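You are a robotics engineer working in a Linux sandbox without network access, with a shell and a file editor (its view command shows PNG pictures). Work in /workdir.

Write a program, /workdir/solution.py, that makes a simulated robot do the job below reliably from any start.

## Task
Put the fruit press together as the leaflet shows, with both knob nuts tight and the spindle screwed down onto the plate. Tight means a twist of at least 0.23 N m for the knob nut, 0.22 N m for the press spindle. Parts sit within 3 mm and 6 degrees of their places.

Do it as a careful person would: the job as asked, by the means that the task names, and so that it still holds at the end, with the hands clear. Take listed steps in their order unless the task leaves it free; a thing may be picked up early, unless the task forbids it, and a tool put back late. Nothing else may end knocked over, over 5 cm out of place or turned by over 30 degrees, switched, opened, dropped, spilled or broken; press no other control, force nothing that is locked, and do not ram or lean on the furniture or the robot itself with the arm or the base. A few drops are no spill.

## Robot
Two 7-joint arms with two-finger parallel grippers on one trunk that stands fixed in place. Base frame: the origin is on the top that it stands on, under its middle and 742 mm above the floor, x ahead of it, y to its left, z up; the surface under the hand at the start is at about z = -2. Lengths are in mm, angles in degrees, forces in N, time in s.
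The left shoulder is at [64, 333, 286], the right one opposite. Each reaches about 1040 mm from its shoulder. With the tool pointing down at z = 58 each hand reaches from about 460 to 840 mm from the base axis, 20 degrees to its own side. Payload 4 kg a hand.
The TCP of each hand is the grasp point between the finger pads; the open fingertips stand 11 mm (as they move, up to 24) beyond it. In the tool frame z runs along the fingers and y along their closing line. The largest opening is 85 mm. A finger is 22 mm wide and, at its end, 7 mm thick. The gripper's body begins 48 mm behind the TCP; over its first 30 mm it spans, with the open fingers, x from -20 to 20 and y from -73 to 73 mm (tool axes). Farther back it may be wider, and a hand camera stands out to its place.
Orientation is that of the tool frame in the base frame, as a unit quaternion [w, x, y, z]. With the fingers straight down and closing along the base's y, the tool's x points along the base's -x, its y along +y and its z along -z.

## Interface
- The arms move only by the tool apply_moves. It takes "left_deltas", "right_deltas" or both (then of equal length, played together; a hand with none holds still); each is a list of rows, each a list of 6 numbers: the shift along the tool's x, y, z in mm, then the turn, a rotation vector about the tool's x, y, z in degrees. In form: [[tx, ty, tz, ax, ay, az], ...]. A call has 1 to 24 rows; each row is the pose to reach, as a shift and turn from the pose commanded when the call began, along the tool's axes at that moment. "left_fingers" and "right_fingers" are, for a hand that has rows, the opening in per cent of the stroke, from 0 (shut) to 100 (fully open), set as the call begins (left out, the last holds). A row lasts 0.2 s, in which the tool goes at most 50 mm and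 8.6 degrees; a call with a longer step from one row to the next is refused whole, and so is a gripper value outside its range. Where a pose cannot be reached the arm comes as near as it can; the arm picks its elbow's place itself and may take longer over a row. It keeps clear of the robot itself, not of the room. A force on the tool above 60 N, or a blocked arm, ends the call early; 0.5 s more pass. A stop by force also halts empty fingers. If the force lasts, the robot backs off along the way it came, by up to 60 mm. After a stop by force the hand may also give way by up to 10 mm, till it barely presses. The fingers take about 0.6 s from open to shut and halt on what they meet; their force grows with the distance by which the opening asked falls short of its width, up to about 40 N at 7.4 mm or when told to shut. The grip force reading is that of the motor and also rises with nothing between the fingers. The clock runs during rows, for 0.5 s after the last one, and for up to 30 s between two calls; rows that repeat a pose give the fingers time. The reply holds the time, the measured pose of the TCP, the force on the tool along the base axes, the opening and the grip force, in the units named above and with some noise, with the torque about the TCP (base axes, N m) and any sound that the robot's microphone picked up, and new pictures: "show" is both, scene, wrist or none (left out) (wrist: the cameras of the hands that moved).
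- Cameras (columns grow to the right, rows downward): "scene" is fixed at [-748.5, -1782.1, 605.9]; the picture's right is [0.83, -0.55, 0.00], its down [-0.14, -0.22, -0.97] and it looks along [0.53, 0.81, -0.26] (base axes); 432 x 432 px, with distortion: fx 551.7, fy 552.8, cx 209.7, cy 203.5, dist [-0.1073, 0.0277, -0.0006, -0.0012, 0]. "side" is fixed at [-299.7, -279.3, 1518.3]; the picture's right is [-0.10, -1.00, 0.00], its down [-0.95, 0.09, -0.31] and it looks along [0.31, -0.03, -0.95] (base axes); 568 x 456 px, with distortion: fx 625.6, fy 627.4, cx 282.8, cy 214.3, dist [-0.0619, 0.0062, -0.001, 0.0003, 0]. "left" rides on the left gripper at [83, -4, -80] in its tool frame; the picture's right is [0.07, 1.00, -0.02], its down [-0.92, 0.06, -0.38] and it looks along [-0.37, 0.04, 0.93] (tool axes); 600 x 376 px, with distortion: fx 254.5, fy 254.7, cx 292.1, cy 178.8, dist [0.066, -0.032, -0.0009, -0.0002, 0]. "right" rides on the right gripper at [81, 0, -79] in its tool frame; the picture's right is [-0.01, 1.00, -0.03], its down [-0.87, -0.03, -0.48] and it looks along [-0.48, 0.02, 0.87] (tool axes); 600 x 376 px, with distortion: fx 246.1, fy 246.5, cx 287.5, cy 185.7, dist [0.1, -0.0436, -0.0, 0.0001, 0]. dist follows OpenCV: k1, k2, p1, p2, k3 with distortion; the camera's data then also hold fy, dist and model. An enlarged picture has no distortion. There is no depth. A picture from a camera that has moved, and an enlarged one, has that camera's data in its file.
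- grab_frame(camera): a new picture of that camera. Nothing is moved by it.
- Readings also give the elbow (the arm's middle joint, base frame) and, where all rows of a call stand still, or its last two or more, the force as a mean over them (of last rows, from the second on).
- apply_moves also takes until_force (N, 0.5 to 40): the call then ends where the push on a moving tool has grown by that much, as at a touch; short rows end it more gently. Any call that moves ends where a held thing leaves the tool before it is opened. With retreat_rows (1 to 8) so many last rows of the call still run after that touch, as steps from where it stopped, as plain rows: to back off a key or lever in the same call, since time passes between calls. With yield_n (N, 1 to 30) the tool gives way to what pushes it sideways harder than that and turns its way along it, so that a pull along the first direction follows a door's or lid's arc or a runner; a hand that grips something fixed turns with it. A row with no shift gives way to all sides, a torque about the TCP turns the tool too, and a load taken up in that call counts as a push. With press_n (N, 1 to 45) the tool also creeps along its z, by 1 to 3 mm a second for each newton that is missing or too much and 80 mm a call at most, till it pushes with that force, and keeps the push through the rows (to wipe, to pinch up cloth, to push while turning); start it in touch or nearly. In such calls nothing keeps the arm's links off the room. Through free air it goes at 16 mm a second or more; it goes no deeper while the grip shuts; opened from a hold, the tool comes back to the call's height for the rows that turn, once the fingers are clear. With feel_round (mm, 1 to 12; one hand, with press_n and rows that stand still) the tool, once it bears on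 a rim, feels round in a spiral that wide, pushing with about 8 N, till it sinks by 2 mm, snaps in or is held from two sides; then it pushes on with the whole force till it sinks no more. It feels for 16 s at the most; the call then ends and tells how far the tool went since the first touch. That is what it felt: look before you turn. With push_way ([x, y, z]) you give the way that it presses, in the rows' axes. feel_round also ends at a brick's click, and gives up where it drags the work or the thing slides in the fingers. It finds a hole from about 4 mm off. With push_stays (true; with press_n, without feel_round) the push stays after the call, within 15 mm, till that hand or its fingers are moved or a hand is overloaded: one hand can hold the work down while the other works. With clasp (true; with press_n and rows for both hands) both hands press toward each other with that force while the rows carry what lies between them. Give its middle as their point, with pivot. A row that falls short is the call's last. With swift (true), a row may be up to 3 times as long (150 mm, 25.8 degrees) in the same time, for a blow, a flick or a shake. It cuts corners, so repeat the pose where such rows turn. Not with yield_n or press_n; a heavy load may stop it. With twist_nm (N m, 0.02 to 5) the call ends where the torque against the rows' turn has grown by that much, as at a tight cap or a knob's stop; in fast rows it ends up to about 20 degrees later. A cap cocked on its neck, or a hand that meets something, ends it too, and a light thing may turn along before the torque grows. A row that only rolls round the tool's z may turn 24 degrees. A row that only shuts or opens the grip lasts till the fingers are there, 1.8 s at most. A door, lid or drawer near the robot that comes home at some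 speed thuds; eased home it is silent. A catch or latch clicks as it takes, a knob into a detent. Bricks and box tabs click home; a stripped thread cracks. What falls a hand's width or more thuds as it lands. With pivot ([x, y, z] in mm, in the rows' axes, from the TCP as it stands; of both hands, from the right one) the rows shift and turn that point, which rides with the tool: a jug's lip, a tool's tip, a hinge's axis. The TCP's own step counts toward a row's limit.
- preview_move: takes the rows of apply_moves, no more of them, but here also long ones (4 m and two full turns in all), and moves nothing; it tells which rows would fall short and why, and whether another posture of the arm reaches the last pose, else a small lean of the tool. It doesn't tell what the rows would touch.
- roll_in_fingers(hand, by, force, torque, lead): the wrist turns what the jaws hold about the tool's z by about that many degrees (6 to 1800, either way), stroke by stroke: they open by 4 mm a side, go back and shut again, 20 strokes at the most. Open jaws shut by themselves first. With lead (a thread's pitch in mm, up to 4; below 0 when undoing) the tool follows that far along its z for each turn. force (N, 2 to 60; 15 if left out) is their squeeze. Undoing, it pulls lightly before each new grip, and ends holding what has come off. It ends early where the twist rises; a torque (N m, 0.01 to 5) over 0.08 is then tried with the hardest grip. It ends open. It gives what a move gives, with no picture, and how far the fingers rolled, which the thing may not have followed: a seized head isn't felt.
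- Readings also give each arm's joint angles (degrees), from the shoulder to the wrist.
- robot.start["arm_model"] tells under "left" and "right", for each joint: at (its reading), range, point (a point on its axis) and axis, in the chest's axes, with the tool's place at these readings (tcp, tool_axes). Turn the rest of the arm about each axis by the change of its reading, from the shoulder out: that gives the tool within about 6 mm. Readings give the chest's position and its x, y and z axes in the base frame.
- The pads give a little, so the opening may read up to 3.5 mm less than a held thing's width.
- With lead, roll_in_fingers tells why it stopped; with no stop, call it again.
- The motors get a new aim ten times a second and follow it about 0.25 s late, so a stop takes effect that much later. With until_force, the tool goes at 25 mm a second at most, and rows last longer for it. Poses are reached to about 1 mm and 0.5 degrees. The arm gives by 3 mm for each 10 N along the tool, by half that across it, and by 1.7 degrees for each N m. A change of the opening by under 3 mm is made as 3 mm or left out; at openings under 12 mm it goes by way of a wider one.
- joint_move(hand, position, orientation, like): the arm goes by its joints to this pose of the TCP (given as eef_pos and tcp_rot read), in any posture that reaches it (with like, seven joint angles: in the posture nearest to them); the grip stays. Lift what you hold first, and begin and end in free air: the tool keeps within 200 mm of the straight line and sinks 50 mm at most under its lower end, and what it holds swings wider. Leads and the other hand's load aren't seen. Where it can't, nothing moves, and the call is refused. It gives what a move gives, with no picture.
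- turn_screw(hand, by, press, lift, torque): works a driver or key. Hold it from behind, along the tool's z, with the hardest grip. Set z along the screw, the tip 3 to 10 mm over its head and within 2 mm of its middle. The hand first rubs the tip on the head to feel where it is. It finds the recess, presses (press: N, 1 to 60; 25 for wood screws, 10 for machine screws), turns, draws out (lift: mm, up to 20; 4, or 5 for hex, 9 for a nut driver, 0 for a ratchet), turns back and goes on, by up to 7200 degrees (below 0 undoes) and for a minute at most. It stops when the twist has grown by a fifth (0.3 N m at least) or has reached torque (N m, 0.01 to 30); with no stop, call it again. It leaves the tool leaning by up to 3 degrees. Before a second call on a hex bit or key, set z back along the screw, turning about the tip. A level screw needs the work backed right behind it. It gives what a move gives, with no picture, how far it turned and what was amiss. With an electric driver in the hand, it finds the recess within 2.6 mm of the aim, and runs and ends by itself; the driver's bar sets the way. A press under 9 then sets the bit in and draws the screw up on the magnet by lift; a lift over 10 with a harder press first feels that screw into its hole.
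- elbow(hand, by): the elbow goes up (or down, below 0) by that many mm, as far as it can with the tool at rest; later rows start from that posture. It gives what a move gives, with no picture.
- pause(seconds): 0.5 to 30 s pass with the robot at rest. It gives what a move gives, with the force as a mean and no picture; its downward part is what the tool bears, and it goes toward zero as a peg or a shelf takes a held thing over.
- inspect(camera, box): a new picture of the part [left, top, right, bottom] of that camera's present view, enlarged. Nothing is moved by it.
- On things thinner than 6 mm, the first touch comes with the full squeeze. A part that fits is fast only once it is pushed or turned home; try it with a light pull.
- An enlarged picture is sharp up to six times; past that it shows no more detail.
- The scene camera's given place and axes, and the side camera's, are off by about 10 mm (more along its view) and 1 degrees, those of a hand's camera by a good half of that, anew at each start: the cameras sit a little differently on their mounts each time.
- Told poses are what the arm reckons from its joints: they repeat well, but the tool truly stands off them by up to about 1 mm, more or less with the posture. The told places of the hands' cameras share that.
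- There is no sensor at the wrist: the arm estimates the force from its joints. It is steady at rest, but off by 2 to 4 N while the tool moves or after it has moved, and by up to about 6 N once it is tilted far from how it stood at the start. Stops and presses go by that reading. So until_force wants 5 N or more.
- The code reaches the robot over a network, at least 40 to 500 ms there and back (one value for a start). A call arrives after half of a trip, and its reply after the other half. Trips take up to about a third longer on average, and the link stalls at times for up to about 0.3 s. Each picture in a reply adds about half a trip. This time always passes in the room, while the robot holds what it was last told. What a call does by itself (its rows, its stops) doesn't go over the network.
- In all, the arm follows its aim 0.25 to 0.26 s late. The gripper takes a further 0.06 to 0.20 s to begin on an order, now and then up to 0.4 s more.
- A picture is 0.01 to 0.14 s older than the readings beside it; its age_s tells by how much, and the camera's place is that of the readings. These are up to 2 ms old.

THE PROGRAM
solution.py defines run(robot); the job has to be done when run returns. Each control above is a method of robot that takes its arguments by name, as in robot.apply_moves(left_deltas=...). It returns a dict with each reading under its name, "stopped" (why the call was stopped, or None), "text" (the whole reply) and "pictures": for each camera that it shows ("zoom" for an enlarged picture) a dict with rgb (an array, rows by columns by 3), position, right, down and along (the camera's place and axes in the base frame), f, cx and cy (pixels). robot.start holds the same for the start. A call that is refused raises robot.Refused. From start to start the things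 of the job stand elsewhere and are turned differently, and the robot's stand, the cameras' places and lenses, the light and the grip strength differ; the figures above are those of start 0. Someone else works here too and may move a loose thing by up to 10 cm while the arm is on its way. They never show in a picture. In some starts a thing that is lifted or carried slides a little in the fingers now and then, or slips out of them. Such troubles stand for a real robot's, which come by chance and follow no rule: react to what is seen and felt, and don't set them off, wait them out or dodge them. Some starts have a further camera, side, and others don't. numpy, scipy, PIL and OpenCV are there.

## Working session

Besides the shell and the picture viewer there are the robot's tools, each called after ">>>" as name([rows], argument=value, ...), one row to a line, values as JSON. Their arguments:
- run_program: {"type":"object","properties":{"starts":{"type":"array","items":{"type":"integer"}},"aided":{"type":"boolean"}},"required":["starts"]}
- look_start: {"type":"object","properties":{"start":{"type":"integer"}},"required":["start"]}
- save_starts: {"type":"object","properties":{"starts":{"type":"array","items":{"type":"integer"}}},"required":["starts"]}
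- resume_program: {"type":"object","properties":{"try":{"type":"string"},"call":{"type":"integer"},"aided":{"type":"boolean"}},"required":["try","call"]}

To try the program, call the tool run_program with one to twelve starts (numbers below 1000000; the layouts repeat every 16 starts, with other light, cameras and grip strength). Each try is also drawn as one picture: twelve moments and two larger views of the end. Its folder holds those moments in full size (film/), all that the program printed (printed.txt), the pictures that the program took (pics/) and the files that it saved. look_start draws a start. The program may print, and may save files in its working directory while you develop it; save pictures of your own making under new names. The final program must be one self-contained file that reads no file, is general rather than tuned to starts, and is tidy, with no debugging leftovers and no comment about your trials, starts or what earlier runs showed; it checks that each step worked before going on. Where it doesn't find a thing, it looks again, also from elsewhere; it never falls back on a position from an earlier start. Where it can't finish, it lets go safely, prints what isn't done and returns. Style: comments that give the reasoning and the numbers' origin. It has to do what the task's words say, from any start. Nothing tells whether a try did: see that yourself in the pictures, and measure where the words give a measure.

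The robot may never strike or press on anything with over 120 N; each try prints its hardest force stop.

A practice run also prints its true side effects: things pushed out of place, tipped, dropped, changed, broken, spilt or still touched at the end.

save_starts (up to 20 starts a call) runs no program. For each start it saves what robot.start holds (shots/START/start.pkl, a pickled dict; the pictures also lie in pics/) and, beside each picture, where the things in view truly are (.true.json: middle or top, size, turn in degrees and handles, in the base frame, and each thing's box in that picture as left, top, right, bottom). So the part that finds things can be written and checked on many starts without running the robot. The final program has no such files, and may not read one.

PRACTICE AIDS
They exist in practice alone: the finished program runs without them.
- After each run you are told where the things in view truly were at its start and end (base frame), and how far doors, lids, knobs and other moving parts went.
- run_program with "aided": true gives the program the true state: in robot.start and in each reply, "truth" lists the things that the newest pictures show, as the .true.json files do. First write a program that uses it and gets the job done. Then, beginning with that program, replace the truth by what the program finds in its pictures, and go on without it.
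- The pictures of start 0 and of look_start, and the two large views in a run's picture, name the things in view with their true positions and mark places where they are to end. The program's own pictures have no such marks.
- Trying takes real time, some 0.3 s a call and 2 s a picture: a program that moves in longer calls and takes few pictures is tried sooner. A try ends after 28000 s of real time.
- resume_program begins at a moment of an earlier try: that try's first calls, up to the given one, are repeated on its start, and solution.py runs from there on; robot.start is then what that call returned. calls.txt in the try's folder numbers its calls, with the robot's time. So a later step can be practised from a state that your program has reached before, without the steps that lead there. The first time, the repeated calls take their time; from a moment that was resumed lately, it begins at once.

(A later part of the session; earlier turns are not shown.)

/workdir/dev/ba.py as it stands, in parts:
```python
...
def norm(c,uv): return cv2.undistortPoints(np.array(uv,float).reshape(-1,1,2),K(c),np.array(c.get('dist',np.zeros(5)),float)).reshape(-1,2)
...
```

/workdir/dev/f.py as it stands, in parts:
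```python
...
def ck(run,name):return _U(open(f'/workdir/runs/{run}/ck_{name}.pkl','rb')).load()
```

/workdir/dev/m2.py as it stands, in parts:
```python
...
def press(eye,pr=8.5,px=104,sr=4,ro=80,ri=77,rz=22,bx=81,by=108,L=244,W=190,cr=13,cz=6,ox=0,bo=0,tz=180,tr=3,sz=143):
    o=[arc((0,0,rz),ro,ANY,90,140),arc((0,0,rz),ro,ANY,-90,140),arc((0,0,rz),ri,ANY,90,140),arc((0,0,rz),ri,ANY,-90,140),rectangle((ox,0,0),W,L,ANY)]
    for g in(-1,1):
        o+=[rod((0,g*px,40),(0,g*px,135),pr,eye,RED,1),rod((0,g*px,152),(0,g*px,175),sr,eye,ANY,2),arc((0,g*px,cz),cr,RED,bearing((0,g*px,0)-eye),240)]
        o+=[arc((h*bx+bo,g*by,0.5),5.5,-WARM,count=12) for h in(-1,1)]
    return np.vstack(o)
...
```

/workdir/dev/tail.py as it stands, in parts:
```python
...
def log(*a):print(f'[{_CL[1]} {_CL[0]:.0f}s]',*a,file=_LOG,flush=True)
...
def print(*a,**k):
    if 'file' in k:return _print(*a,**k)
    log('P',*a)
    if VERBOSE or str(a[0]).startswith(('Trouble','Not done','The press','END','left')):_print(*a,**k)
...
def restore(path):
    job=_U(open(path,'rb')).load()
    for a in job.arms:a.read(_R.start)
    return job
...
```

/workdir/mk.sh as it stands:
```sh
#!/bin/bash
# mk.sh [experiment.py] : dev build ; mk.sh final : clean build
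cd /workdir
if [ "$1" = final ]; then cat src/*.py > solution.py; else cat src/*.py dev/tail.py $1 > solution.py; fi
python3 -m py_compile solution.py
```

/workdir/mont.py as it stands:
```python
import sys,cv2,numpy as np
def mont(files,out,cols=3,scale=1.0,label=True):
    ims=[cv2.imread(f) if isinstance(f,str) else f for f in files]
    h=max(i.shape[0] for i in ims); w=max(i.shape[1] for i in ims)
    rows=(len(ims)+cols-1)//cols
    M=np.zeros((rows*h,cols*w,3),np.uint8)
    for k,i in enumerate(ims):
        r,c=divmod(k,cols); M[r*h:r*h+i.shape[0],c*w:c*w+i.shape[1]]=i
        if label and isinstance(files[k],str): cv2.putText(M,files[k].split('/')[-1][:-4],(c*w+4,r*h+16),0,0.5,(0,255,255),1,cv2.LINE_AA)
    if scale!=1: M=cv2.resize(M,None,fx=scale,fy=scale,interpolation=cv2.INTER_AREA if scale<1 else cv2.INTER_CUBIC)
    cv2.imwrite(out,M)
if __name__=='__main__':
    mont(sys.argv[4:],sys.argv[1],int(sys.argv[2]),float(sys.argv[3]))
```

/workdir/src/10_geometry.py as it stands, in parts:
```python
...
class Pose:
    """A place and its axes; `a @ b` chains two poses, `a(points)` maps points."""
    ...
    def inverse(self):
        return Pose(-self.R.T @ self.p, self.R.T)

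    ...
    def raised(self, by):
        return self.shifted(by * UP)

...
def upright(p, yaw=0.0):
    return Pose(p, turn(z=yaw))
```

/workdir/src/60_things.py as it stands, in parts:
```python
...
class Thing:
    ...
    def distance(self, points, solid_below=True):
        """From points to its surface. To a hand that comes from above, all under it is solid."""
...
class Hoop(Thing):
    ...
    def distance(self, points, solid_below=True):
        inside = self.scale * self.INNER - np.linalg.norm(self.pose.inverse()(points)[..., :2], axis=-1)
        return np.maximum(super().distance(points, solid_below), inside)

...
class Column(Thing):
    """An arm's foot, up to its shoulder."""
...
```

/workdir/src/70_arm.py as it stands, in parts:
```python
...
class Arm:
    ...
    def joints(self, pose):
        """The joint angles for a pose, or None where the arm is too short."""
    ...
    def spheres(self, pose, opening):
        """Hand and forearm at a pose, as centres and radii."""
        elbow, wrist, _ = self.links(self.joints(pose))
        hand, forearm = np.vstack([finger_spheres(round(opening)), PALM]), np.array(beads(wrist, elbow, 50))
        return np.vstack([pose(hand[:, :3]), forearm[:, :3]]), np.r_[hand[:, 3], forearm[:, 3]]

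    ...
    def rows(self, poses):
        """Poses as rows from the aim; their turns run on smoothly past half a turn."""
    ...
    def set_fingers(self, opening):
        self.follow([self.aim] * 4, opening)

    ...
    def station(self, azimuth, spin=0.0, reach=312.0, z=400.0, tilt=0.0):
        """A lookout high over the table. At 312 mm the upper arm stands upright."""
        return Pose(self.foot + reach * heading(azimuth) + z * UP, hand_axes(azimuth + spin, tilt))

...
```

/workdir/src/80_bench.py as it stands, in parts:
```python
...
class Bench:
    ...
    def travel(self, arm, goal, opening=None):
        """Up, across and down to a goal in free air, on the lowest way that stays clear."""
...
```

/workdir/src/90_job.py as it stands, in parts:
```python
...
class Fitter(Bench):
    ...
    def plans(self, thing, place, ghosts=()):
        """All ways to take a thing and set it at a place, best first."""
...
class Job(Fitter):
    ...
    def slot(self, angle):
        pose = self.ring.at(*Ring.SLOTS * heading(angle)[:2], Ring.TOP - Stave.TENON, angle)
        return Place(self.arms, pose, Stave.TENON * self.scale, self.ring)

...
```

```bash
cd /workdir && cat src/60_things.py src/50_hand.py; cat dev/tail.py; cat dev/l.sh; cat dev/f.py dev/h.py
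```

```text
# ------------------------------------------------------------------------------ the things
# All sizes were measured on the kit with the hand cameras. The whole kit is larger or smaller
# by one common factor, `scale`. A thing's frame lies in the middle of its foot.

Grip = namedtuple("Grip", "pose width opening cost")


def box(x, y, length, width, bottom, top):
    return x, y, length / 2, width / 2, 0, bottom, top


def drum(x, y, radius, bottom, top):
    return x, y, 0, 0, radius, bottom, top


class Thing:
    """Something on the table. `blocks` enclose it; `pattern` is its outline from far above."""

    name, blocks, pattern = "", (), None
    symmetry = 1  # how many turns about its axis look alike; 0 for a round thing
    sag = 0.3  # by how many degrees it may droop across the pads
    swivel = 1.5  # by how many degrees it may swing between them
    rise = 25  # by how much it must be lifted to come free of its place
    play = 2.0  # by how much it may miss its counterpart and still slide in
    slack = 4.0  # by how much it may then seem too high

    def __init__(self, pose, scale=1.0):
        self.pose, self.scale = pose, scale
        self.stood = pose  # where it was last picked up
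        self.lost = False  # it has left the fingers unasked, or wasn't where it had been put

    def outline(self, eye):
        """What an eye at this point of the thing's own frame sees of it."""
        return self.pattern

    def at(self, x=0.0, y=0.0, z=0.0, yaw=0.0):
        return self.pose @ upright(self.scale * np.array([x, y, z]), yaw)

    @property
    def height(self):
        return self.scale * max(block[6] for block in self.blocks)

    @property
    def radius(self):
        return self.scale * max(np.hypot(abs(x) + a, abs(y) + b) + r for x, y, a, b, r, _, _ in self.blocks)

    def distance(self, points, solid_below=True):
        """From points to its surface. To a hand that comes from above, all under it is solid."""
        blocks = np.array(self.blocks, float)
        p = self.pose.inverse()(points)[..., None, :] / self.scale
        off = np.abs(p[..., :2] - blocks[:, :2]) - blocks[:, 2:4]
        side = np.linalg.norm(np.maximum(off, 0), axis=-1) + np.minimum(off.max(-1), 0) - blocks[:, 4]
        under = -np.inf if solid_below else blocks[:, 5] - p[..., 2]
        return self.scale * np.maximum(np.maximum(side, under), p[..., 2] - blocks[:, 6]).min(-1)

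    def rims(self):
        """Points round the upper and lower edges of its blocks, in its own frame."""
        around = np.array([heading(a)[:2] for a in np.arange(0, 360, 22.5)])
        square = around / np.abs(around).max(1, keepdims=True)
        return self.scale * np.array([(*p, z) for x, y, a, b, r, bottom, top in self.blocks
                                      for p in (x, y) + square * (a, b) + around * r for z in (bottom, top)])

    def pinch(self, tip, yaw, tilt, width, spare, cost=0.0):
        """A grip on `width` with the middle of the fingertips at `tip`, from `spare` mm wider."""
        axes, width = hand_axes(yaw, tilt), width * self.scale
        return Grip(Pose(self.scale * np.array(tip) - fingertip(width) * axes[:, 2], axes),
                    width, width + spare, cost + abs(tilt) / 12)


def slanted(depth, yaw, tilt):
    """The way from a point between the pads to the fingertips `depth` beyond it."""
    return depth * hand_axes(yaw, tilt)[:, 2]


class Press(Thing):
    """The base with its pan and posts; x points from the spout to the notch in the rim."""

    name = "press base"
    BOARD, FLOOR, RIM, SHOULDER, STUD = 20.7, 26, 45.1, 168, 202  # heights
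    POSTS = (-103, 103)
    blocks = [box(7, 0, 193, 250, 0, BOARD), drum(0, 0, 80, 0, FLOOR), box(-95, 0, 34, 24, 0, 40),
              *[drum(0, y, r, 0, top) for y in POSTS for r, top in ((14, 29), (8, 168), (4, 202))]]
    board = np.vstack([rectangle((7, 0, BOARD), 193, 249.7, WARM, step=6),
                       *[arc((7.4 + x, y, 21.2), 5.5, -WARM, count=8) for x in (-81, 81) for y in (-108.7, 108.7)]])
    pattern = np.vstack([board, arc(RIM * UP, 79.8, -WARM, count=80), rectangle((-92, 0, 29), 25, 16, -WARM),
                         *[arc((0, y, z), r, RED, count=12) for y in POSTS for z, r in ((29, 14), (166, 8))]])

    def outline(self, eye):
        parts = [self.board, arc(self.RIM * UP, 79.75, ANY, 90, 140), arc(self.RIM * UP, 79.75, ANY, -90, 140)]
        for y in self.POSTS:
            parts += [rod((0, y, 40), (0, y, 161), 7.9, eye, RED, 5), rod((0, y, 174), (0, y, 198), 3.9, eye, ANY)]
        return np.vstack(parts)


class Stud(Thing):
    """The threaded end of a post; its frame lies in the middle of its top face."""

    name, symmetry = "post's stud", 0
    blocks = [drum(0, 0, 4, -10, 0)]

    def outline(self, eye):
        return np.vstack([arc(0 * UP, 3.0, ANY, count=24), rod(-9 * UP, -2 * UP, 4.0, eye, ANY, 1)])


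class Ring(Thing):
    """The stave ring; x points to its blue tab."""

    name = "stave ring"
    TOP, SLOTS = 23, 52
    blocks = [drum(0, 0, 74, 0, TOP), box(85, 0, 22, 22, 15, TOP)]
    hole = np.vstack([arc(TOP * UP, 41, DARK, 0, 140, 20), arc(TOP * UP, 41, DARK, 180, 140, 20),
                      line((8, -35, TOP), (8, 35, TOP), BRIGHT), line((-8, 35, TOP), (-8, -35, TOP), BRIGHT)])
    face = np.vstack([hole, arc(TOP * UP, 74, BRIGHT, 180, 335, 60),
                      *[rectangle(52 * heading(a) + 23 * UP, 9.9, 25.3, DARK, a, 4) for a in range(0, 360, 45)]])
    pattern = np.vstack([face, rectangle((85, 0, TOP), 22, 22, -WARM, step=1.5)])
    filled = False  # the staves hide its slots, and shade its hole

    def outline(self, eye):
        if not self.filled:
            return self.face
        tab = rectangle((85, 0, self.TOP), 22, 22, ANY, step=1.5)
        return np.vstack([edge(self.hole[:, :3], self.hole[:, 3:6], ANY), arc(self.TOP * UP, 74, BRIGHT, 180, 335, 90),
                          tab[tab[:, 0] > 76]])

    def grips(self):
        """By the bar across its middle. The bar runs from post to post, and so the hand must
        lean or stand off the middle for its camera to pass."""
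        return [self.pinch(slanted(9, yaw, tilt) + (0, y, 16), yaw, tilt, 16, 10, abs(y) / 20)
                for yaw in (90, -90) for tilt in range(-20, 26, 5) for y in (0, -6, 6, -12, 12)]


def stave_section(thickness, z):
    """Flat on the inside, and outside an arc round the basket's middle."""
    bow = [(thickness - 4.5 - 2.5 * (y / 17) ** 2, y, z) for y in (-17, -8.5, 0, 8.5, 17)]
    return np.array([(-4.5, -17, z), *bow, (-4.5, 17, z)])


class Stave(Thing):
    """A stave; x points to its curved outer side, and its frame lies under the tenon."""

    name, rise, play, slack = "stave", 30, 0.7, 8
    TENON, SHOULDER, TOP = 18, 85, 118
    blocks = [box(0, 0, 9, 24, 0, TENON), box(3.3, 0, 15.6, 34, TENON, SHOULDER), box(1, 0, 11, 34, SHOULDER, TOP)]
    PROFILE = np.array([(15.6, TENON), (15.6, SHOULDER), (11, SHOULDER), (11, 108), (6.5, TOP)])  # thickness, height
    pattern = polygon(stave_section(6.5, TOP), WARM)

    def encloses(self, points):
        """Whether points of its own frame lie a quarter of a millimetre or more within its body."""
        x, y, z = np.moveaxis(points, -1, 0)
        outside = np.interp(z, self.PROFILE[:, 1], self.PROFILE[:, 0]) - 4.5 - 2.5 * (y / 17) ** 2
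        return np.min([x + 4.5, outside - x, 17 - np.abs(y), z - self.TENON, self.TOP - z], axis=0) > 0.25

    def outline(self, eye):
        """Its silhouette, its top face and the seam at the shoulder; the other creases hardly show."""
        tenon = np.array([(-4.5, -12, 0), (4.5, -12, 0), (4.5, 12, 0), (-4.5, 12, 0)])
        tenon = solid([tenon, tenon + self.TENON * UP], eye, 1.2)
        seam = stave_section(11, self.SHOULDER)[[5, 6, 0, 1]]
        edges = np.vstack([solid([stave_section(*level) for level in self.PROFILE], eye, 1.5), tenon[tenon[:, 2] < 16],
                           *[line(a, b, ANY, 1.5) for a, b in zip(seam, seam[1:])]])
        sight = unit(eye - edges[:, :3])[:, None] * np.arange(1, 60)[:, None]
        hidden, backed = (self.encloses(edges[:, None, :3] + way * sight).any(1) for way in (1, -1))
        level = (edges[:, 2] == self.TOP) | (edges[:, 2] == self.SHOULDER) & (edges[:, 0] < 4)
        return edges[~hidden & (level | ~backed)]

    def grips(self):
        """By the faces of its upper end, or, where no neighbour is in the way, by its edges."""
        return [self.pinch(slanted(12, yaw, tilt) + (1, 0, 103), yaw, tilt, width, 10, cost)
                for yaw, width, cost in ((90, 11, 0), (-90, 11, 0), (0, 34, 0.5), (180, 34, 0.5))
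                for tilt in range(-48, 49, 8)]


class Rack(Thing):
    name, symmetry = "stave rack", 2
    SEATS = [(27.7 * side, y, 4, 90 - 90 * side) for side in (-1, 1) for y in (-75, -25, 25, 75)]
    blocks = [box(0, 0, 100, 210, 0, 22)]
    pattern = np.vstack([rectangle(22 * UP, 100, 210, DARK, step=5),
                         *[moved(Stave.pattern, upright(seat[:3], seat[3])) for seat in SEATS]])


class Hoop(Thing):
    name, symmetry, sag = "iron hoop", 0, 3.0
    INNER, OUTER, TOP, BEVEL = 59.0, 62.15, 22.2, 1.5
    blocks = [drum(0, 0, OUTER, 0, TOP)]
    # From afar and aslant, the thin wall looks like a band some 10 mm wide.
    pattern = np.vstack([arc(11 * UP, 66, DARK, count=60), arc(11 * UP, 55.5, BRIGHT, count=60)])

    def distance(self, points, solid_below=True):
        inside = self.scale * self.INNER - np.linalg.norm(self.pose.inverse()(points)[..., :2], axis=-1)
        return np.maximum(super().distance(points, solid_below), inside)

    def outline(self, eye):
        near, away = bearing(eye), np.hypot(eye[0], eye[1])
        if away < max(self.INNER, eye[2] / 3):  # from overhead, its upper rim is all that the staves leave in sight
            return np.vstack([arc(self.TOP * UP, self.OUTER, DARK - WARM, count=60),
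                              arc(self.TOP * UP, self.INNER + self.BEVEL, DARK, count=60)])
        outer, inner = (2 * np.degrees(np.arccos(min(0.99, r / away))) for r in (self.OUTER, self.INNER))
        return np.vstack([arc(z * UP, r, cue, middle, 0.92 * span, int(span / 5)) for z, r, cue, middle, span in (
            (0, self.OUTER, DARK, near, outer), (self.TOP, self.OUTER, DARK, near + 180, 360 - outer),
            (self.TOP - self.BEVEL, self.INNER, BRIGHT, near, inner),
            (self.BEVEL, self.INNER, BRIGHT, near + 180, 360 - inner))])

    def grips(self):
        """By the upper 9 mm of its wall, so that the rest can pass over the staves' bevels."""
        return [self.pinch(60.65 * heading(a) + 13 * UP, a + side, tilt, 3, 16, abs(tilt) / 5)
                for a in range(0, 360, 20) for side in (90, -90) for tilt in (0, -12, 12)]


class Plate(Thing):
    name, symmetry = "pressing plate", 0
    TOP = 103
    blocks = [drum(0, 0, 44, 0, 14), drum(0, 0, 13, 14, TOP)]
    pattern = np.vstack([arc(14 * UP, 44, WARM, count=50), arc(TOP * UP, 13, YELLOW, count=30)])

    def outline(self, eye):
        cap = arc(102.5 * UP, 13, ANY)
        if np.hypot(eye[0], eye[1]) < 30:  # from overhead, the cap hides the stem
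            return np.vstack([cap, arc(13.5 * UP, 43.8, ANY, count=24)])
        return np.vstack([cap, arc(13.5 * UP, 43.8, ANY, count=50), rod(30 * UP, 98 * UP, 13, eye, ANY)])

    def grips(self):
        return [self.pinch(slanted(11, yaw, tilt) + 91 * UP, yaw, tilt, 26, 14)
                for yaw in range(0, 360, 20) for tilt in range(-30, 31, 10)]


class Beam(Thing):
    name, symmetry, play = "cross beam", 2, 1.2
    TOP, BUSH = 24, 32
    blocks = [box(0, 0, 36, 244, 0, TOP), drum(0, 0, 14, TOP, BUSH)]
    pattern = np.vstack([rectangle(TOP * UP, 36, 244, RED, step=5), arc(BUSH * UP, 14, YELLOW, count=20)])

    def outline(self, eye):
        return np.vstack([rectangle(self.TOP * UP, 35.6, 243.6, ANY, step=4), arc(self.BUSH * UP, 14.1, ANY),
                          arc(self.BUSH * UP, 9.6, ANY, count=24),
                          *[arc((0, y, self.TOP), 4.65, ANY, count=16) for y in Press.POSTS]])

    def grips(self):
        return [self.pinch(slanted(8, yaw, tilt) + (0, y, 14), yaw, tilt, 36, 14, abs(y) / 20)
                for yaw in (90, -90) for tilt in range(-30, 31, 10) for y in (0, -30, 30, -55, 55)]


class Nut(Thing):
    name, symmetry, play = "knob nut", 0, 1.2
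    TOP = 18
    LEAD_IN, PITCH = 3.2, 1.3  # how far it drops onto its stud unturned, and then with each turn
    CREEP = 2.0  # a turn in degrees that adds some 0.3 N m once it is seated
    SCATTER = 0.2  # N m; of the twist's readings once it is seated
    DUCK = 0  # by how much the open fingers must rise to turn back round it
    blocks = [drum(0, 0, 17, 0, TOP)]
    pattern = np.vstack([arc(14 * UP, 16.5, DARK, count=30), arc(TOP * UP, 9, WARM, count=30)])

    def outline(self, eye):
        return np.vstack([arc(self.TOP * UP, 9.05, BRIGHT + WARM / 2), arc(self.TOP * UP, 4.26, ANY, count=18)])

    def grips(self):
        return [self.pinch(slanted(6, yaw, tilt) + (10 + abs(tilt) / 7) * UP, yaw, tilt, 33, 14)
                for yaw in range(0, 360, 20) for tilt in range(-40, 51, 10)]


class Spindle(Thing):
    """The press spindle; x runs along its handle."""

    name, symmetry, rise, play = "press spindle", 2, 48, 1.2
    sag = swivel = 0  # it hangs plumb, which is truer than what its short hub can show
    HANDLE, TOP = 84, 96
    LEAD_IN, PITCH, CREEP, SCATTER, DUCK = 5, 7.4, 0.7, 0.06, 30
    blocks = [drum(0, 0, 7, 0, 72), drum(0, 0, 12, 72, TOP), box(0, 0, 110, 16, 76, 92)]
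    pattern = np.vstack([rectangle((34, 0, 86), 42, 16, YELLOW), rectangle((-34, 0, 86), 42, 16, YELLOW),
                         arc(TOP * UP, 12, -WARM, count=30)])

    def outline(self, eye):
        """Hub and handle only; the handle hides the shaft from a hand that holds it."""
        parts = [arc(self.TOP * UP, 11.25, ANY)]
        for side in (-1, 1):
            parts += [rod((24 * side, 0, self.HANDLE), (50 * side, 0, self.HANDLE), 8, eye, ANY, 2),
                      moved(arc(0 * UP, 7, ANY, 180 * (side * eye[0] < 0), 120, 10),
                            Pose((54.5 * side, 0, self.HANDLE), turn(y=90)))]
        return np.vstack(parts)

    def grips(self):
        """By the hub, with the handle passing between the pads."""
        return [self.pinch(slanted(11, yaw, tilt) + self.HANDLE * UP, yaw, tilt, 24, 14)
                for yaw in (0, 180) for tilt in range(-32, 33, 8)]


class Block(Thing):
    """The block in which the spindle stands, its tip 6 above the table."""

    name, symmetry = "spindle's block", 4
    blocks = [box(0, 0, 80, 80, 0, 42)]
    pattern = np.vstack([rectangle(42 * UP, 80, 80, WARM, step=5), arc(102 * UP, 12, -WARM, count=30)])


class Leaflet(Thing):
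    """The leaflet's stand, a tent whose front rises from x = -100 to the ridge at x = 0."""

    name = "leaflet"
    blocks = [box(0, 0, 215 * (1 - z / 290), 460, 0, z + 32) for z in range(0, 280, 32)]
    pattern = np.vstack([line((-100, 215, 0), (-100, -215, 0), BRIGHT, 6),
                         *[line((x + 12 * g, 218 * g, 2.76 * (x + 100)), (x - 12 * g, 218 * g, 2.76 * (x + 100)), BRIGHT, 2)
                           for x in (-88, -64, -40) for g in (-1, 1)]])


class Pole(Thing):
    """The robot's camera pole with its foot and bracket; it leans backward."""

    blocks = [drum(0, 0, 60, 0, 20), drum(0, 0, 48, 0, 80), box(-20, 0, 170, 60, 0, 135), box(-120, 0, 260, 50, 0, 1500)]


class Column(Thing):
    """An arm's foot, up to its shoulder."""

    blocks = [box(0, 0, 106, 106, 0, 10), drum(0, 0, 50, 0, 340)]


class ParkedArm(Thing):
    blocks = [drum(0, 0, 65, 0, 1500)]


# ------------------------------------------------------------------------------ the hand

STROKE = 85.0


def hand_axes(yaw, tilt=0.0):
    """Fingers down and the camera on the side `yaw`; a tilt above zero raises the camera.

    The tilt is about the closing line, so the pads stay parallel to upright faces."""
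    return turn(z=yaw) @ np.diag([1.0, -1.0, -1.0]) @ turn(y=tilt)


def fingertip(opening):
    """How far the tips stand beyond the TCP: an arc through the stated 11 and 24 mm."""
    return np.sqrt(57.5 ** 2 - (opening / 2 - 5.7) ** 2) - 33.1


def beads(a, b, radius, xs=(0,)):
    """Overlapping spheres (x, y, z, radius) from a to b, repeated at each offset in xs."""
    count = 2 + int(np.linalg.norm(np.subtract(b, a)) / (1.3 * radius))
    return [(p[0] + x, p[1], p[2], radius) for p in np.linspace(a, b, count) for x in xs]


@lru_cache(maxsize=None)
def finger_spheres(opening):
    """The fingers in the tool's frame, as one hand's camera shows those of the other."""
    y, z = opening / 2, fingertip(opening)
    finger = np.array(beads((0, y + 3.7, z - 3.5), (0, y + 3.7, z - 35), 3.9, (-7.3, 0, 7.3))  # pad
                      + beads((0, y + 9, z - 11), (0, y + 9, z - 35), 5, (-3, 3))  # its backing
                      + beads((0, y + 7.5, z - 44), (0, 13, -78), 6.5, (-13, 0, 13))  # inner link
                      + beads((0, y + 14, z - 46), (0, y + 25, z - 51), 6.5, (-7, 7))  # knuckle
                      + beads((0, y + 25, z - 51), (0, 56 + y / 7, -64 - y / 2), 8, (-3, 3)))  # outer link
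    return np.vstack([finger, finger * (1, -1, 1, 1)])


PALM = np.array(beads((0, -22, -70), (0, 22, -70), 21) + beads((0, -22, -90), (0, 22, -90), 21)
                + beads((0, 0, -130), (0, 0, -310), 45)  # coupling and wrist
                + beads((80, -6, -98), (80, 6, -98), 19) + beads((52, -4, -112), (52, 4, -112), 13)  # camera
                + beads((-42, -6, -97), (-42, 6, -97), 14)  # the box opposite it
                + beads((55, -18, -178), (55, 18, -178), 28))  # the housing above it


def fingertip_offset(views):
    """By how much the open fingertips seem out of place, in the tool's frame.

    Far landmarks fix a camera's axes well, but its place only to a millimetre or two."""
    y, z = STROKE / 2 + 0.15, fingertip(STROKE)
    edges = np.array([[(-11, y, z - 30), (-11, y, z - 10)], [(-3, y, z), (9, y, z)],
                      [(11, y + 0.5, z), (11, y + 6.5, z)], [(11, y + 7.5, z - 2), (11, y + 7.5, z - 11)]])
    outline = np.vstack([line(b, a, DARK, 1) for a, b in edges] + [line(a, b, DARK, 1) for a, b in edges * (1, -1, 1)])
    return settle(lambda x, view: moved(outline, view.tool @ Pose(x)), views, (2, 2, 2), 4)[0]


# ---- dev harness
import pickle,time,os,traceback
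np.set_printoptions(suppress=True,precision=2,linewidth=200)
_LOG=open('log.txt','w');_N=[0];_CL=[0,0]
def log(*a):print(f'[{_CL[1]} {_CL[0]:.0f}s]',*a,file=_LOG,flush=True)
_print=print
def print(*a,**k):
    if 'file' in k:return _print(*a,**k)
    log('P',*a)
    if VERBOSE or str(a[0]).startswith(('Trouble','Not done','The press','END','left')):_print(*a,**k)
VERBOSE=False
class _Robot:
    def __init__(s,r):s.r=r;s.start=r.start;s.Refused=r.Refused
    def __getstate__(s):return {}
    def __setstate__(s,d):pass
    def __getattr__(s,n):
        if n.startswith('__'):raise AttributeError(n)
        def f(**k):
            try:r=getattr(s.r,n)(**k)
            except s.Refused as e:log('  REFUSED',n,e);raise
            _CL[0]=r.get('clock',_CL[0]);_CL[1]+=1
            if r.get('truth'):_TR[:]=r['truth']
            h=k.get('hand') or ('left' if 'left_deltas' in k else 'right')
            if n not in('inspect','grab_frame','preview_move'):
                rows=k.get(h+'_deltas');o={a:(round(b,1) if isinstance(b,float) else b) for a,b in k.items() if a not in('left_deltas','right_deltas','hand','position','orientation','like')}
                t=[l for l in r['text'].split('\n') if l and not l.startswith(('left_','right_','chest','clock','left joints','right joints'))]
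                log('   ',n[:5],h[0],(len(rows),np.round(rows[-1],1).tolist()) if rows else '',o or '','->',r[h+'_eef_pos'],'F',r[h+'_ft_force'],'Tz',r[h+'_torque'][2],'op',r[h+'_opening'],r[h+'_grip_force'],'q3',r[h+'_joint angles'][2],'q7',r[h+'_joint angles'][6],r['stopped'] or '',t or '')
            return r
        return f
_TR=[];_LAST={}
_settle=settle
def settle(trace,views,*a,**k):
    x,sup=_settle(trace,views,*a,**k);w=weakest(views[0],trace(x,views[0]),sup[0])
    if w<_LAST.get('w',0):return x,sup
    _LAST.update(w=w,x=x,sup=sup[0],o=trace(x,views[0]),v=views[0],all=[(v,trace(x,v),u) for v,u in zip(views,sup)]);return x,sup
_MID={'stave':(3.2,0,59),'stave ring':(11,0,11.5),'iron hoop':(0,0,11.1),'pressing plate':(0,0,51.5),'cross beam':(0,0,16),'knob nut':(0,0,9),'press spindle':(0,0,48)}
def _err(thing,pose):
    T=[t for t in _TR if t['name']==thing.name]
    if not T or thing.name not in _MID:return ''
    m=pose(thing.scale*np.array(_MID[thing.name]));t=min(T,key=lambda t:np.linalg.norm(t['centre']-m));return f"TRUE-fit {(t['centre']-m).round(1).tolist()} tilt {t['tilt']}"
_measure=Bench.measure
def _m(self,arm,thing,spread,reach,frame=None,*a,**k):
    _LAST.clear();p0=thing.pose;pose,seen=_measure(self,arm,thing,spread,reach,frame,*a,**k);_N[0]+=1
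    for i,(v,o,su) in enumerate(_LAST.get('all',[])):
        _N[0]+=i>0;im=v.rgb[:,:,::-1].copy()
        for p,u in zip(v.project(o[:,:3]),su):
            if abs(p).max()<5000:cv2.circle(im,tuple(np.round(p*16).astype(int).tolist()),16,(0,255,0) if u>0 else (0,0,255),-1,cv2.LINE_AA,4)
        cv2.putText(im,f'{_N[0]} {seen:.2f}',(5,22),0,0.7,(0,255,255),2);cv2.imwrite(f'f{_N[0]:03d}.jpg',im)
        rgb=v.rgb;v.rgb=cv2.imencode('.jpg',rgb[:,:,::-1],[1,97,cv2.IMWRITE_JPEG_SAMPLING_FACTOR,cv2.IMWRITE_JPEG_SAMPLING_FACTOR_444])[1]
        with open('fits.pkl','ab') as f:_dump(dict(n=_N[0],view=v,things=self.things,thing=thing,opening=arm.opening,spread=spread,reach=reach,frame=frame,held=arm.load is thing,pose=pose,seen=seen,truth=list(_TR)),f)
        v.rgb=rgb
    log('  fit',_N[0],thing.name,'HELD' if arm.load is thing else '',f'{seen:.2f}',len(_LAST.get('o',[])),'x',_LAST.get('x'),'at',pose.p,f'yaw {pose.yaw:.1f} lean {pose.lean:.1f}',f'({len(a[0])} guesses)' if a and len(a[0])>1 else '',_err(thing,pose))
    return pose,seen
Bench.measure=_m
class _P(pickle.Pickler):
    def persistent_id(s,o):
        if isinstance(o,type) and globals().get(o.__name__) is o and o.__module__==Pose.__module__:return o.__name__
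        if isinstance(o,_Robot):return '_R'
        if isinstance(o,Chart):return '_NONE'
class _U(pickle.Unpickler):
    def persistent_load(s,n):return globals()[n]
_NONE=None
def _dump(o,f):_P(f).dump(o)
def checkpoint(job,name):
    log('CHECKPOINT',name,_CL[1])
    with open(f'ck_{name}.pkl','wb') as f:_dump(job,f)
def restore(path):
    job=_U(open(path,'rb')).load()
    for a in job.arms:a.read(_R.start)
    return job
_take=Job.take
def _t(self,thing,plan,*a,**k):
    g=plan.grip.pose;log('TAKE',thing.name,thing.pose.p,plan.arm.name,f'cost {plan.cost:.1f} grip',g.p,f'yaw {g.yaw:.0f} tilt {np.degrees(np.arcsin(g.R[2,0])):.0f}');return _take(self,thing,plan,*a,**k)
Job.take=_t
_pin=Bench.pinpoint
def _p(self,thing,stance):
    _LAST.clear();r=_pin(self,thing,stance);S=[]
    for v,o,u in _LAST.get('all',[]):
        _N[0]+=1;im=v.rgb[:,:,::-1].copy();S.append(weakest(v,o,u))
        for p,w in zip(v.project(o[:,:3]),u):
            if abs(p).max()<5000:cv2.circle(im,tuple(np.round(p*16).astype(int).tolist()),16,(0,255,0) if w>0 else (0,0,255),-1,cv2.LINE_AA,4)
        cv2.putText(im,f'{_N[0]} {S[-1]:.2f}',(5,22),0,0.7,(0,255,255),2);cv2.imwrite(f'f{_N[0]:03d}.jpg',im)
        rgb=v.rgb;v.rgb=cv2.imencode('.jpg',rgb[:,:,::-1],[1,97,cv2.IMWRITE_JPEG_SAMPLING_FACTOR,cv2.IMWRITE_JPEG_SAMPLING_FACTOR_444])[1]
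        with open('fits.pkl','ab') as f:_dump(dict(n=_N[0],view=v,things=self.things,thing=thing,opening=85,pin=True,held=False,pose=thing.pose,seen=S[-1],truth=list(_TR)),f)
        v.rgb=rgb
    log('  pin',_N[0],thing.name,np.array(S),'x',_LAST.get('x'),'at',thing.pose.p);return r
Bench.pinpoint=_p
_work=Job.work
def _w(self,name,step,tries=3):
    _JOB[:]=[self]
    checkpoint(self,name.split(' ',1)[1].replace(' ','') if name.startswith('the') else name.replace(' ',''));log('STEP',name);return _work(self,name,step,tries)
Job.work=_w
def finish(job,first,last=99,tries=2):
    steps=job.steps()[first:last]
    while steps and job.work(*steps[0],tries):del steps[0]
    print('left',[n for n,_ in steps])
_JOB=[]
def verdict(job):
    T={}
    for cam in ('scene',job.arms[0].name):
        for t in _R.grab_frame(camera=cam)['truth']:T[t['name'],tuple(t['centre'])]=t
    if not hasattr(job,'studs'):return
    s=job.scale;P=job.press.pose;o=[];W={}
    N={'stave ring':[(11,0,37.5)],'iron hoop':[(0,0,127.1)],'pressing plate':[(0,0,100.5)],'cross beam':[(0,0,184)],'knob nut':[(0,y,201) for y in(-103,103)],'press spindle':[(0,0,200)],'stave':[55.25*heading(a)+90*UP for a in range(0,360,45)]}
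    for t in T.values():
        if t['name'] in N:
            d=min((P.inverse()(t['centre'])-s*np.array(n) for n in N[t['name']]),key=np.linalg.norm);W.setdefault(t['name'],[]).append((np.linalg.norm(d),t['tilt']));log('end',t['name'],d,t['tilt'])
    print('END',' '.join(f"{k.split()[-1]}{len(v) if len(N[k])>1 else ''}:{max(a for a,_ in v):.1f}/{max(b for _,b in v)}" for k,v in W.items()))
_run=run
def run(robot):
    global _R
    _R=_Robot(robot);t=time.time()
    try:(globals().get('main') or _run)(_R)
    except Exception:log(traceback.format_exc());_print(traceback.format_exc()[-600:])
    if _TR and _JOB:verdict(_JOB[0])
    log('real',round(time.time()-t),'cpu',round(time.process_time()),'MB',__import__('resource').getrusage(0).ru_maxrss//1024)
#!/bin/bash
# l.sh run pattern before after [nth]: compact log excerpt
L=/workdir/runs/$1/log.txt; a=$(grep -n "$2" $L | sed -n "${5:-1}p" | cut -d: -f1); sed -n "$((a-($3))),$((a+$4))p" $L | sed -E "s/'push_way': \[[^]]*\]//; s/ +/ /g; s/(left|right)_fingers/f/; s/\.0([],])/\1/g; s/-0([],])/0\1/g; s/, /,/g; s/ [0-9]+s\]/]/; s/apply //; s/ q3.* q7 [-0-9.]+//; s/'//g" | cut -c1-170
from data import *
import data
_R=_NONE=None
class _U(pickle.Unpickler):
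    def persistent_load(s,n):return globals()[n]
def fits(run):
    F={}
    with open(f'/workdir/runs/{run}/fits.pkl','rb') as f:
        while True:
            try:d=_U(f).load()
            except EOFError:return F
            d['view'].rgb=cv2.imdecode(d['view'].rgb,1)[:,:,::-1].copy();F[d['n']]=d
def ck(run,name):return _U(open(f'/workdir/runs/{run}/ck_{name}.pkl','rb')).load()
def tr(robot,job,s):
    arm=job.arms[0];r=robot.grab_frame(camera=arm.name);c=job.press.at(z=26).p
    T=r['truth'];h=[t for t in T if t['name']=='iron hoop'];g=[t for t in T if t['name']=='stave ring']
    st=sorted((round((bearing(np.array(t['centre'])-c)-job.ring.pose.yaw)%360/45)%8,round(np.linalg.norm((t['centre']-c)[:2])-55.3*job.scale),t['tilt'],round(t['centre'][2]-c[2]-65*job.scale)) for t in T if t['name']=='stave')
    print(s,h and ((h[0]['centre']-c-(90+11.1)*job.scale*UP).round(1).tolist(),h[0]['tilt']),g and ((g[0]['centre']-upright(c,g[0]['yaw']+90)(job.scale*np.array((11,0,11.5)))).round(1).tolist(),round(wrap(g[0]['yaw']-job.press.pose.yaw,90),1)),len(st),' '.join(f'{a}:{b}/{t}'+(f'/z{z}' if abs(z)>1 else '') for a,b,t,z in st if t>1 or abs(z)>1))
def spy(robot,job):
    global print,VERBOSE
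    VERBOSE=True
    p=print
    def q(*a,**k):
        p(*a,**k)
        if a and isinstance(a[0],str) and a[0] in('hoop','pressed','pinched','plate'):tr(robot,job,'   true')
    print=q
```

```bash
cd /workdir && ls runs/051_start13 | head -30; dev/l.sh 051_start13 "Trouble" 10 3
```

```text
calls.txt
ck_clearingthehands.pkl
ck_findingtheparts.pkl
ck_stave1.pkl
ck_stave2.pkl
ck_stavering.pkl
f001.jpg
f002.jpg
f003.jpg
f004.jpg
f005.jpg
f006.jpg
f007.jpg
f008.jpg
f009.jpg
f010.jpg
f011.jpg
f012.jpg
f013.jpg
f014.jpg
f015.jpg
f016.jpg
f017.jpg
f018.jpg
f019.jpg
f020.jpg
f021.jpg
f022.jpg
f023.jpg
f024.jpg
[92] fit 21 stave 0.96 193 x [ 0.22 -0.17 -0.03 0. 0. 0.2 ] at [460.5 166.94 25.98] yaw -40.9 lean 0.0 TRUE-fit [0.2,0,0.3] tilt 0
[92] CHECKPOINT stave2 92
[92] STEP stave 2
[92] TAKE stave [156.96 299.5 0.77] left cost 19.6 grip [ 0.94 -9.71 106.02] yaw -90 tilt -48
[93] l (7,[-67.9,0.5,-151.2,0,0,0]) -> [464,169.1,371] F [1.6,0,-1.5] Tz 0.12 op 20.0 0.0 
[94] joint l -> [169.9,306.6,371] F [3.3,-1.7,0.1] Tz -0.21 op 20.0 0.0 
[95] l (15,[143.2,-10.9,131.2,0,0,0]) {f: 24.0} -> [158.9,308.8,176.6] F [1.3,-1.8,-0.2] Tz -0.03 op 20.0 0.0 
[96] fit 22 stave 0.95 150 x [3.18 2.34 0.2 0. 0. 1.03] at [153.15 298.46 0.97] yaw 160.0 lean 0.0 TRUE-fit [0.7,0.5,0.3] tilt 0
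[97] l (8,[22.1,-3.4,23,-0.8,0,-0.7]) {until_force: 12} -> [156.5,308.1,153.3] F [0.7,-1.3,0.2] Tz 0.14 op 20.0 0.1 ["left hand out of reach,approached as far as the arm 
[98] l (3,[5.8,-0.8,5.9,-0.4,-0.1,-0.1]) {until_force: 12} -> [156.6,308.2,153.4] F [0.7,-1.3,0.3] Tz 0.14 op 20.0 0.0 ["left hand out of reach,approached as far as the a
[98] P Trouble with stave 2: the left hand did not arrive (out of reach)
[99] l (4,[0,0,0,0,0,0]) {f: 32.9} -> [156.6,308.2,153.4] F [0.7,-1.3,0.1] Tz 0.14 op 28.1 0.1 
[100] l (7,[-51.9,-0.2,-46.9,0,0,0]) -> [156,308.5,222.9] F [2.7,-0.3,-2.9] Tz 0.01 op 28.1 0.4 
[100] TAKE stave [153.15 298.46 0.97] left cost 24.3 grip [ 0.94 -9.71 106.02] yaw -90 tilt -48
```

```bash
cd /workdir && grep -n "out of reach" runs/051_start13/log.txt | head -3 | cut -c1-700; grep -n "^\[9[4-8] " runs/051_start13/log.txt | cut -c1-260; ls runs/051_start13 | grep -v '^f[0-9]'
```

```text
107:[97 259s]     apply l (8, [22.1, -3.4, 23.0, -0.8, -0.0, -0.7]) {'until_force': 12} -> [156.5, 308.1, 153.3] F [0.7, -1.3, 0.2] Tz 0.14 op 20.0 0.1 q3 9.7 q7 -1.7  ["left hand out of reach, approached as far as the arm can: row 6 (row 6: the arm would meet the robot's body; short by 3.0 mm and 0.0 degrees)"]
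108:[98 260s]     apply l (3, [5.8, -0.8, 5.9, -0.4, -0.1, -0.1]) {'until_force': 12} -> [156.6, 308.2, 153.4] F [0.7, -1.3, 0.3] Tz 0.14 op 20.0 0.0 q3 9.7 q7 -1.7  ["left hand out of reach, approached as far as the arm can: row 1 (row 1: the arm would meet the robot's body; short by 4.0 mm and 0.0 degrees)"]
109:[98 260s] P Trouble with stave 2: the left hand did not arrive (out of reach)
104:[94 252s]     joint l   -> [169.9, 306.6, 371.0] F [3.3, -1.7, 0.1] Tz -0.21 op 20.0 0.0 q3 7.8 q7 -24.0  
105:[95 256s]     apply l (15, [143.2, -10.9, 131.2, 0.0, 0.0, 0.0]) {'left_fingers': 24.0} -> [158.9, 308.8, 176.6] F [1.3, -1.8, -0.2] Tz -0.03 op 20.0 0.0 q3 9.8 q7 -4.7  
106:[96 256s]   fit 22 stave  0.95 150 x [3.18 2.34 0.2  0.   0.   1.03] at [153.15 298.46   0.97] yaw 160.0 lean 0.0  TRUE-fit [0.7, 0.5, 0.3] tilt 0
107:[97 259s]     apply l (8, [22.1, -3.4, 23.0, -0.8, -0.0, -0.7]) {'until_force': 12} -> [156.5, 308.1, 153.3] F [0.7, -1.3, 0.2] Tz 0.14 op 20.0 0.1 q3 9.7 q7 -1.7  ["left hand out of reach, approached as far as the arm can: row 6 (row 6: the arm would meet
108:[98 260s]     apply l (3, [5.8, -0.8, 5.9, -0.4, -0.1, -0.1]) {'until_force': 12} -> [156.6, 308.2, 153.4] F [0.7, -1.3, 0.3] Tz 0.14 op 20.0 0.0 q3 9.7 q7 -1.7  ["left hand out of reach, approached as far as the arm can: row 1 (row 1: the arm would meet t
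109:[98 260s] P Trouble with stave 2: the left hand did not arrive (out of reach)
calls.txt
ck_clearingthehands.pkl
ck_findingtheparts.pkl
ck_stave1.pkl
ck_stave2.pkl
ck_stavering.pkl
film
film.png
fits.pkl
log.txt
pics
printed.txt
solution.py
```

```bash
cd /workdir && cat dev/data.py | head -40
```

```text
import glob,pickle,os,sys,json,time
src=''.join(open(f).read() for f in sorted(glob.glob('/workdir/src/*.py')))
exec(compile(src,'src','exec'))
sys.path.append('/workdir')
from mont import mont
np.set_printoptions(suppress=True,precision=2,linewidth=200)
def load(run):
    L=pickle.load(open(f'{run}/log.pkl','rb'))
    for c in L:
        if c['rgb'].ndim<3:c['rgb']=cv2.imdecode(c['rgb'],1)
    return L
SUR={int(r.split('start')[1]):r for r in glob.glob('/workdir/runs/00[89]_start*')}
def mounts(k,force=False):
    f=f'/workdir/dev/mount{k}.npy'
    if force or not os.path.exists(f):
        L=load(SUR[k]);M=[]
        for a in('left','right'):
            t=time.time();V=[View(c,Pose(),Pose(c['p'],c['R'])) for c in L if c['arm']==a]
            m,n=calibrate(V);M.append(np.r_[m.p,turn_vector(m.R)]);print(k,a,M[-1],n,round(time.time()-t,1))
        np.save(f,M)
    return {a:Pose(x[:3],turn(*x[3:])) for a,x in zip(('left','right'),np.load(f))}
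def views(k,run=None):
    M=mounts(k);V=[]
    for c in load(run or SUR[k]):
        v=View(c,M[c['arm']],Pose(c['p'],c['R']));v.tag=c['tag'];v.arm=c['arm'];v.truth=c.get('truth');V.append(v)
    return V
def tri(obs):
    A=np.zeros((3,3));b=np.zeros(3)
    for v,uv in obs:
        d=v.eye.R@v.rays(np.array([uv]))[0];Q=np.eye(3)-np.outer(d,d);A+=Q;b+=Q@v.eye.p
    P=np.linalg.solve(A,b);return P,np.array([np.linalg.norm(v.project(P)-uv) for v,uv in obs])
def onz(v,uv,z):
    d=v.eye.R@v.rays(np.array([uv]))[0];return v.eye.p+d*(z-v.eye.p[2])/d[2]
def filev(f,mount):
    c=json.load(open(f[:-4]+'.json'));c['rgb']=cv2.imread(f)[:,:,::-1].copy();return View(c,mount,None)
def ortho(v,pose,half,res):
    g=np.mgrid[-half[1]:half[1]:res,-half[0]:half[0]:res]
    return v.colours(v.project(pose(np.stack([g[1],-g[0],0*g[0]],-1)))).astype(np.uint8)[:,:,::-1].copy()
def draw(v,o,sup=None,z=1):
    im=cv2.resize(v.rgb[:,:,::-1],None,fx=z,fy=z,interpolation=cv2.INTER_CUBIC).copy()
```

```bash
cd /workdir/dev && cat > a1.py <<'E'
from f import *
j=ck('051_start13','stave2');arm=j.arms[0];print(arm.name,arm.foot,j.table,j.scale,j.press.pose.p,j.press.pose.yaw)
for t in j.things:print(type(t).__name__,t.pose.p,round(t.pose.yaw),round(np.linalg.norm((t.pose.p-arm.foot)[:2])),round(np.linalg.norm((t.pose.p-j.arms[1].foot)[:2])))
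st=j.staves[1]
P=j.plans(st,j.slot(90))
for p in P[:8]:
    g=p.grip.pose;print(p.arm.name,round(p.cost,1),round(g.yaw),round(np.degrees(np.arcsin(g.R[2,0]))))
p=P[0];st.pose=upright((153.15,298.46,0.97),160)
pose=st.pose@p.grip.pose
for z in (70,47,38,0):
    q=pose.raised(z);c,r=arm.spheres(q,20);col=Column(Pose(arm.foot));d=col.distance(c)-r;i=d.argmin()
    print(z,q.p,d.min(),q.inverse()(c[i]),r[i],arm.joints(q))
E
python3 a1.py; cd ..; python3 mont.py v/a.png 2 1 runs/051_start13/film/$(ls runs/051_start13/film | tail -1) runs/051_start13/film/$(ls runs/051_start13/film | tail -2 | head -1); ls runs/051_start13/film
```

```text
left [ 60. 330.  -0.] -3.007012684785711 0.9444412617312274 [421.96 199.15  -2.9 ] -40.584594028416134
Pole [0. 0. 0.] 0 335 335
Press [421.96 199.15  -2.9 ] -41 385 641
Ring [423.39 199.44  21.29] -41 386 642
Beam [404.   526.    -3.01] 126 396 923
Plate [678.   494.    -3.01] 0 639 1030
Hoop [ 118.   -192.     -3.01] 0 525 150
Rack [156.   224.    -3.01] 159 143 562
Block [314.    68.    -3.01] 15 365 472
Stave [205.81 280.75   0.77] -21 154 628
Stave [188.88 236.67   0.77] -21 159 581
Stave [171.96 192.58   0.77] -21 177 534
Stave [155.04 148.5    0.77] -21 205 488
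Stave [156.96 299.5    0.77] 159 102 637
Stave [140.04 255.42   0.77] 159 109 591
Stave [460.5  166.94  25.98] -41 432 638
Stave [106.19 167.25   0.77] 159 169 499
Nut [590.   574.    -3.01] 0 583 1048
Nut [582.   688.    -3.01] 0 633 1144
Spindle [314.    68.     2.66] 117 365 472
Leaflet [622.    12.    -3.01] -41 646 658
left 19.6 -90 -48
70 [155.58 307.91 176.99] 10.167686488329025 [ -3.   -43.97 -43.66] 8.0 [-48.08  21.07   0.   138.54 -17.51  67.24  -8.11]
47 [155.58 307.91 153.99] 10.167686488329025 [ -3.   -43.97 -43.66] 8.0 [-48.08  25.64   0.   139.86 -18.38  61.63  -6.1 ]
38 [155.58 307.91 144.99] 10.167686488329025 [ -3.   -43.97 -43.66] 8.0 [-48.08  27.5    0.   140.29 -18.79  59.46  -5.26]
0 [155.58 307.91 106.99] 10.167686488329025 [ -3.   -43.97 -43.66] 8.0 [-48.08  35.64   0.   141.52 -21.03  50.65  -1.37]
00_0s.png
01_22s.png
02_33s.png
03_52s.png
04_70s.png
05_129s.png
06_155s.png
07_185s.png
08_210s.png
09_247s.png
10_276s.png
11_298s.png
```

View /workdir/v/a.png

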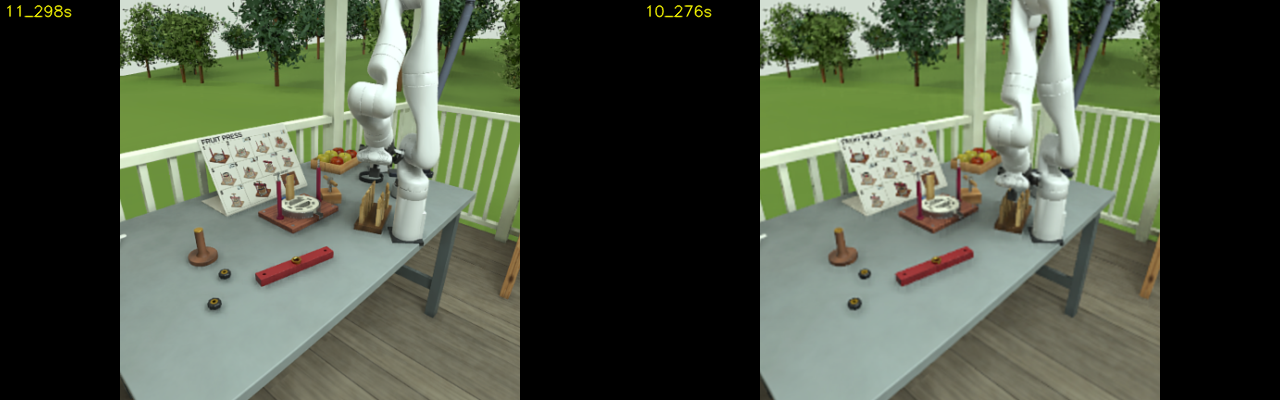

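```bash
cd /workdir && cat > dev/x.py <<'E'
def main(robot):
    import re
    job=restore('/workdir/runs/051_start13/ck_stave2.pkl');arm=job.arms[0];arm.aim=arm.pose
    az=-20
    job.travel(arm,arm.station(az,0,260,260),20)
    R=[]
    for op in (20,44):
      arm.set_fingers(op)
      for z in (107,):
        for spin,tilt in [(0,0),(0,-16),(0,-32),(0,-48),(90,0),(90,-24),(90,-48),(90,24),(90,48),(-90,0),(-90,-48),(-90,48),(60,-48),(60,-24),(120,48),(160,48),(160,32)]:
            for sg in (1,):
                a=arm.station(az,spin,240,z+60,tilt);b=arm.station(az,spin,240,z,tilt);rs=np.arange(190,69,-6)
                P=[a,b]+[arm.station(az,spin,r,z,tilt) for r in rs]
                t=robot.preview_move(left_deltas=arm.rows(P))['text']
                R.append((op,z,spin,tilt,t));log('PV',op,z,spin,tilt,t[:900])
    pickle.dump(R,open('pv.pkl','wb'))
E
./mk.sh dev/x.py
```

```text
(no output)
```

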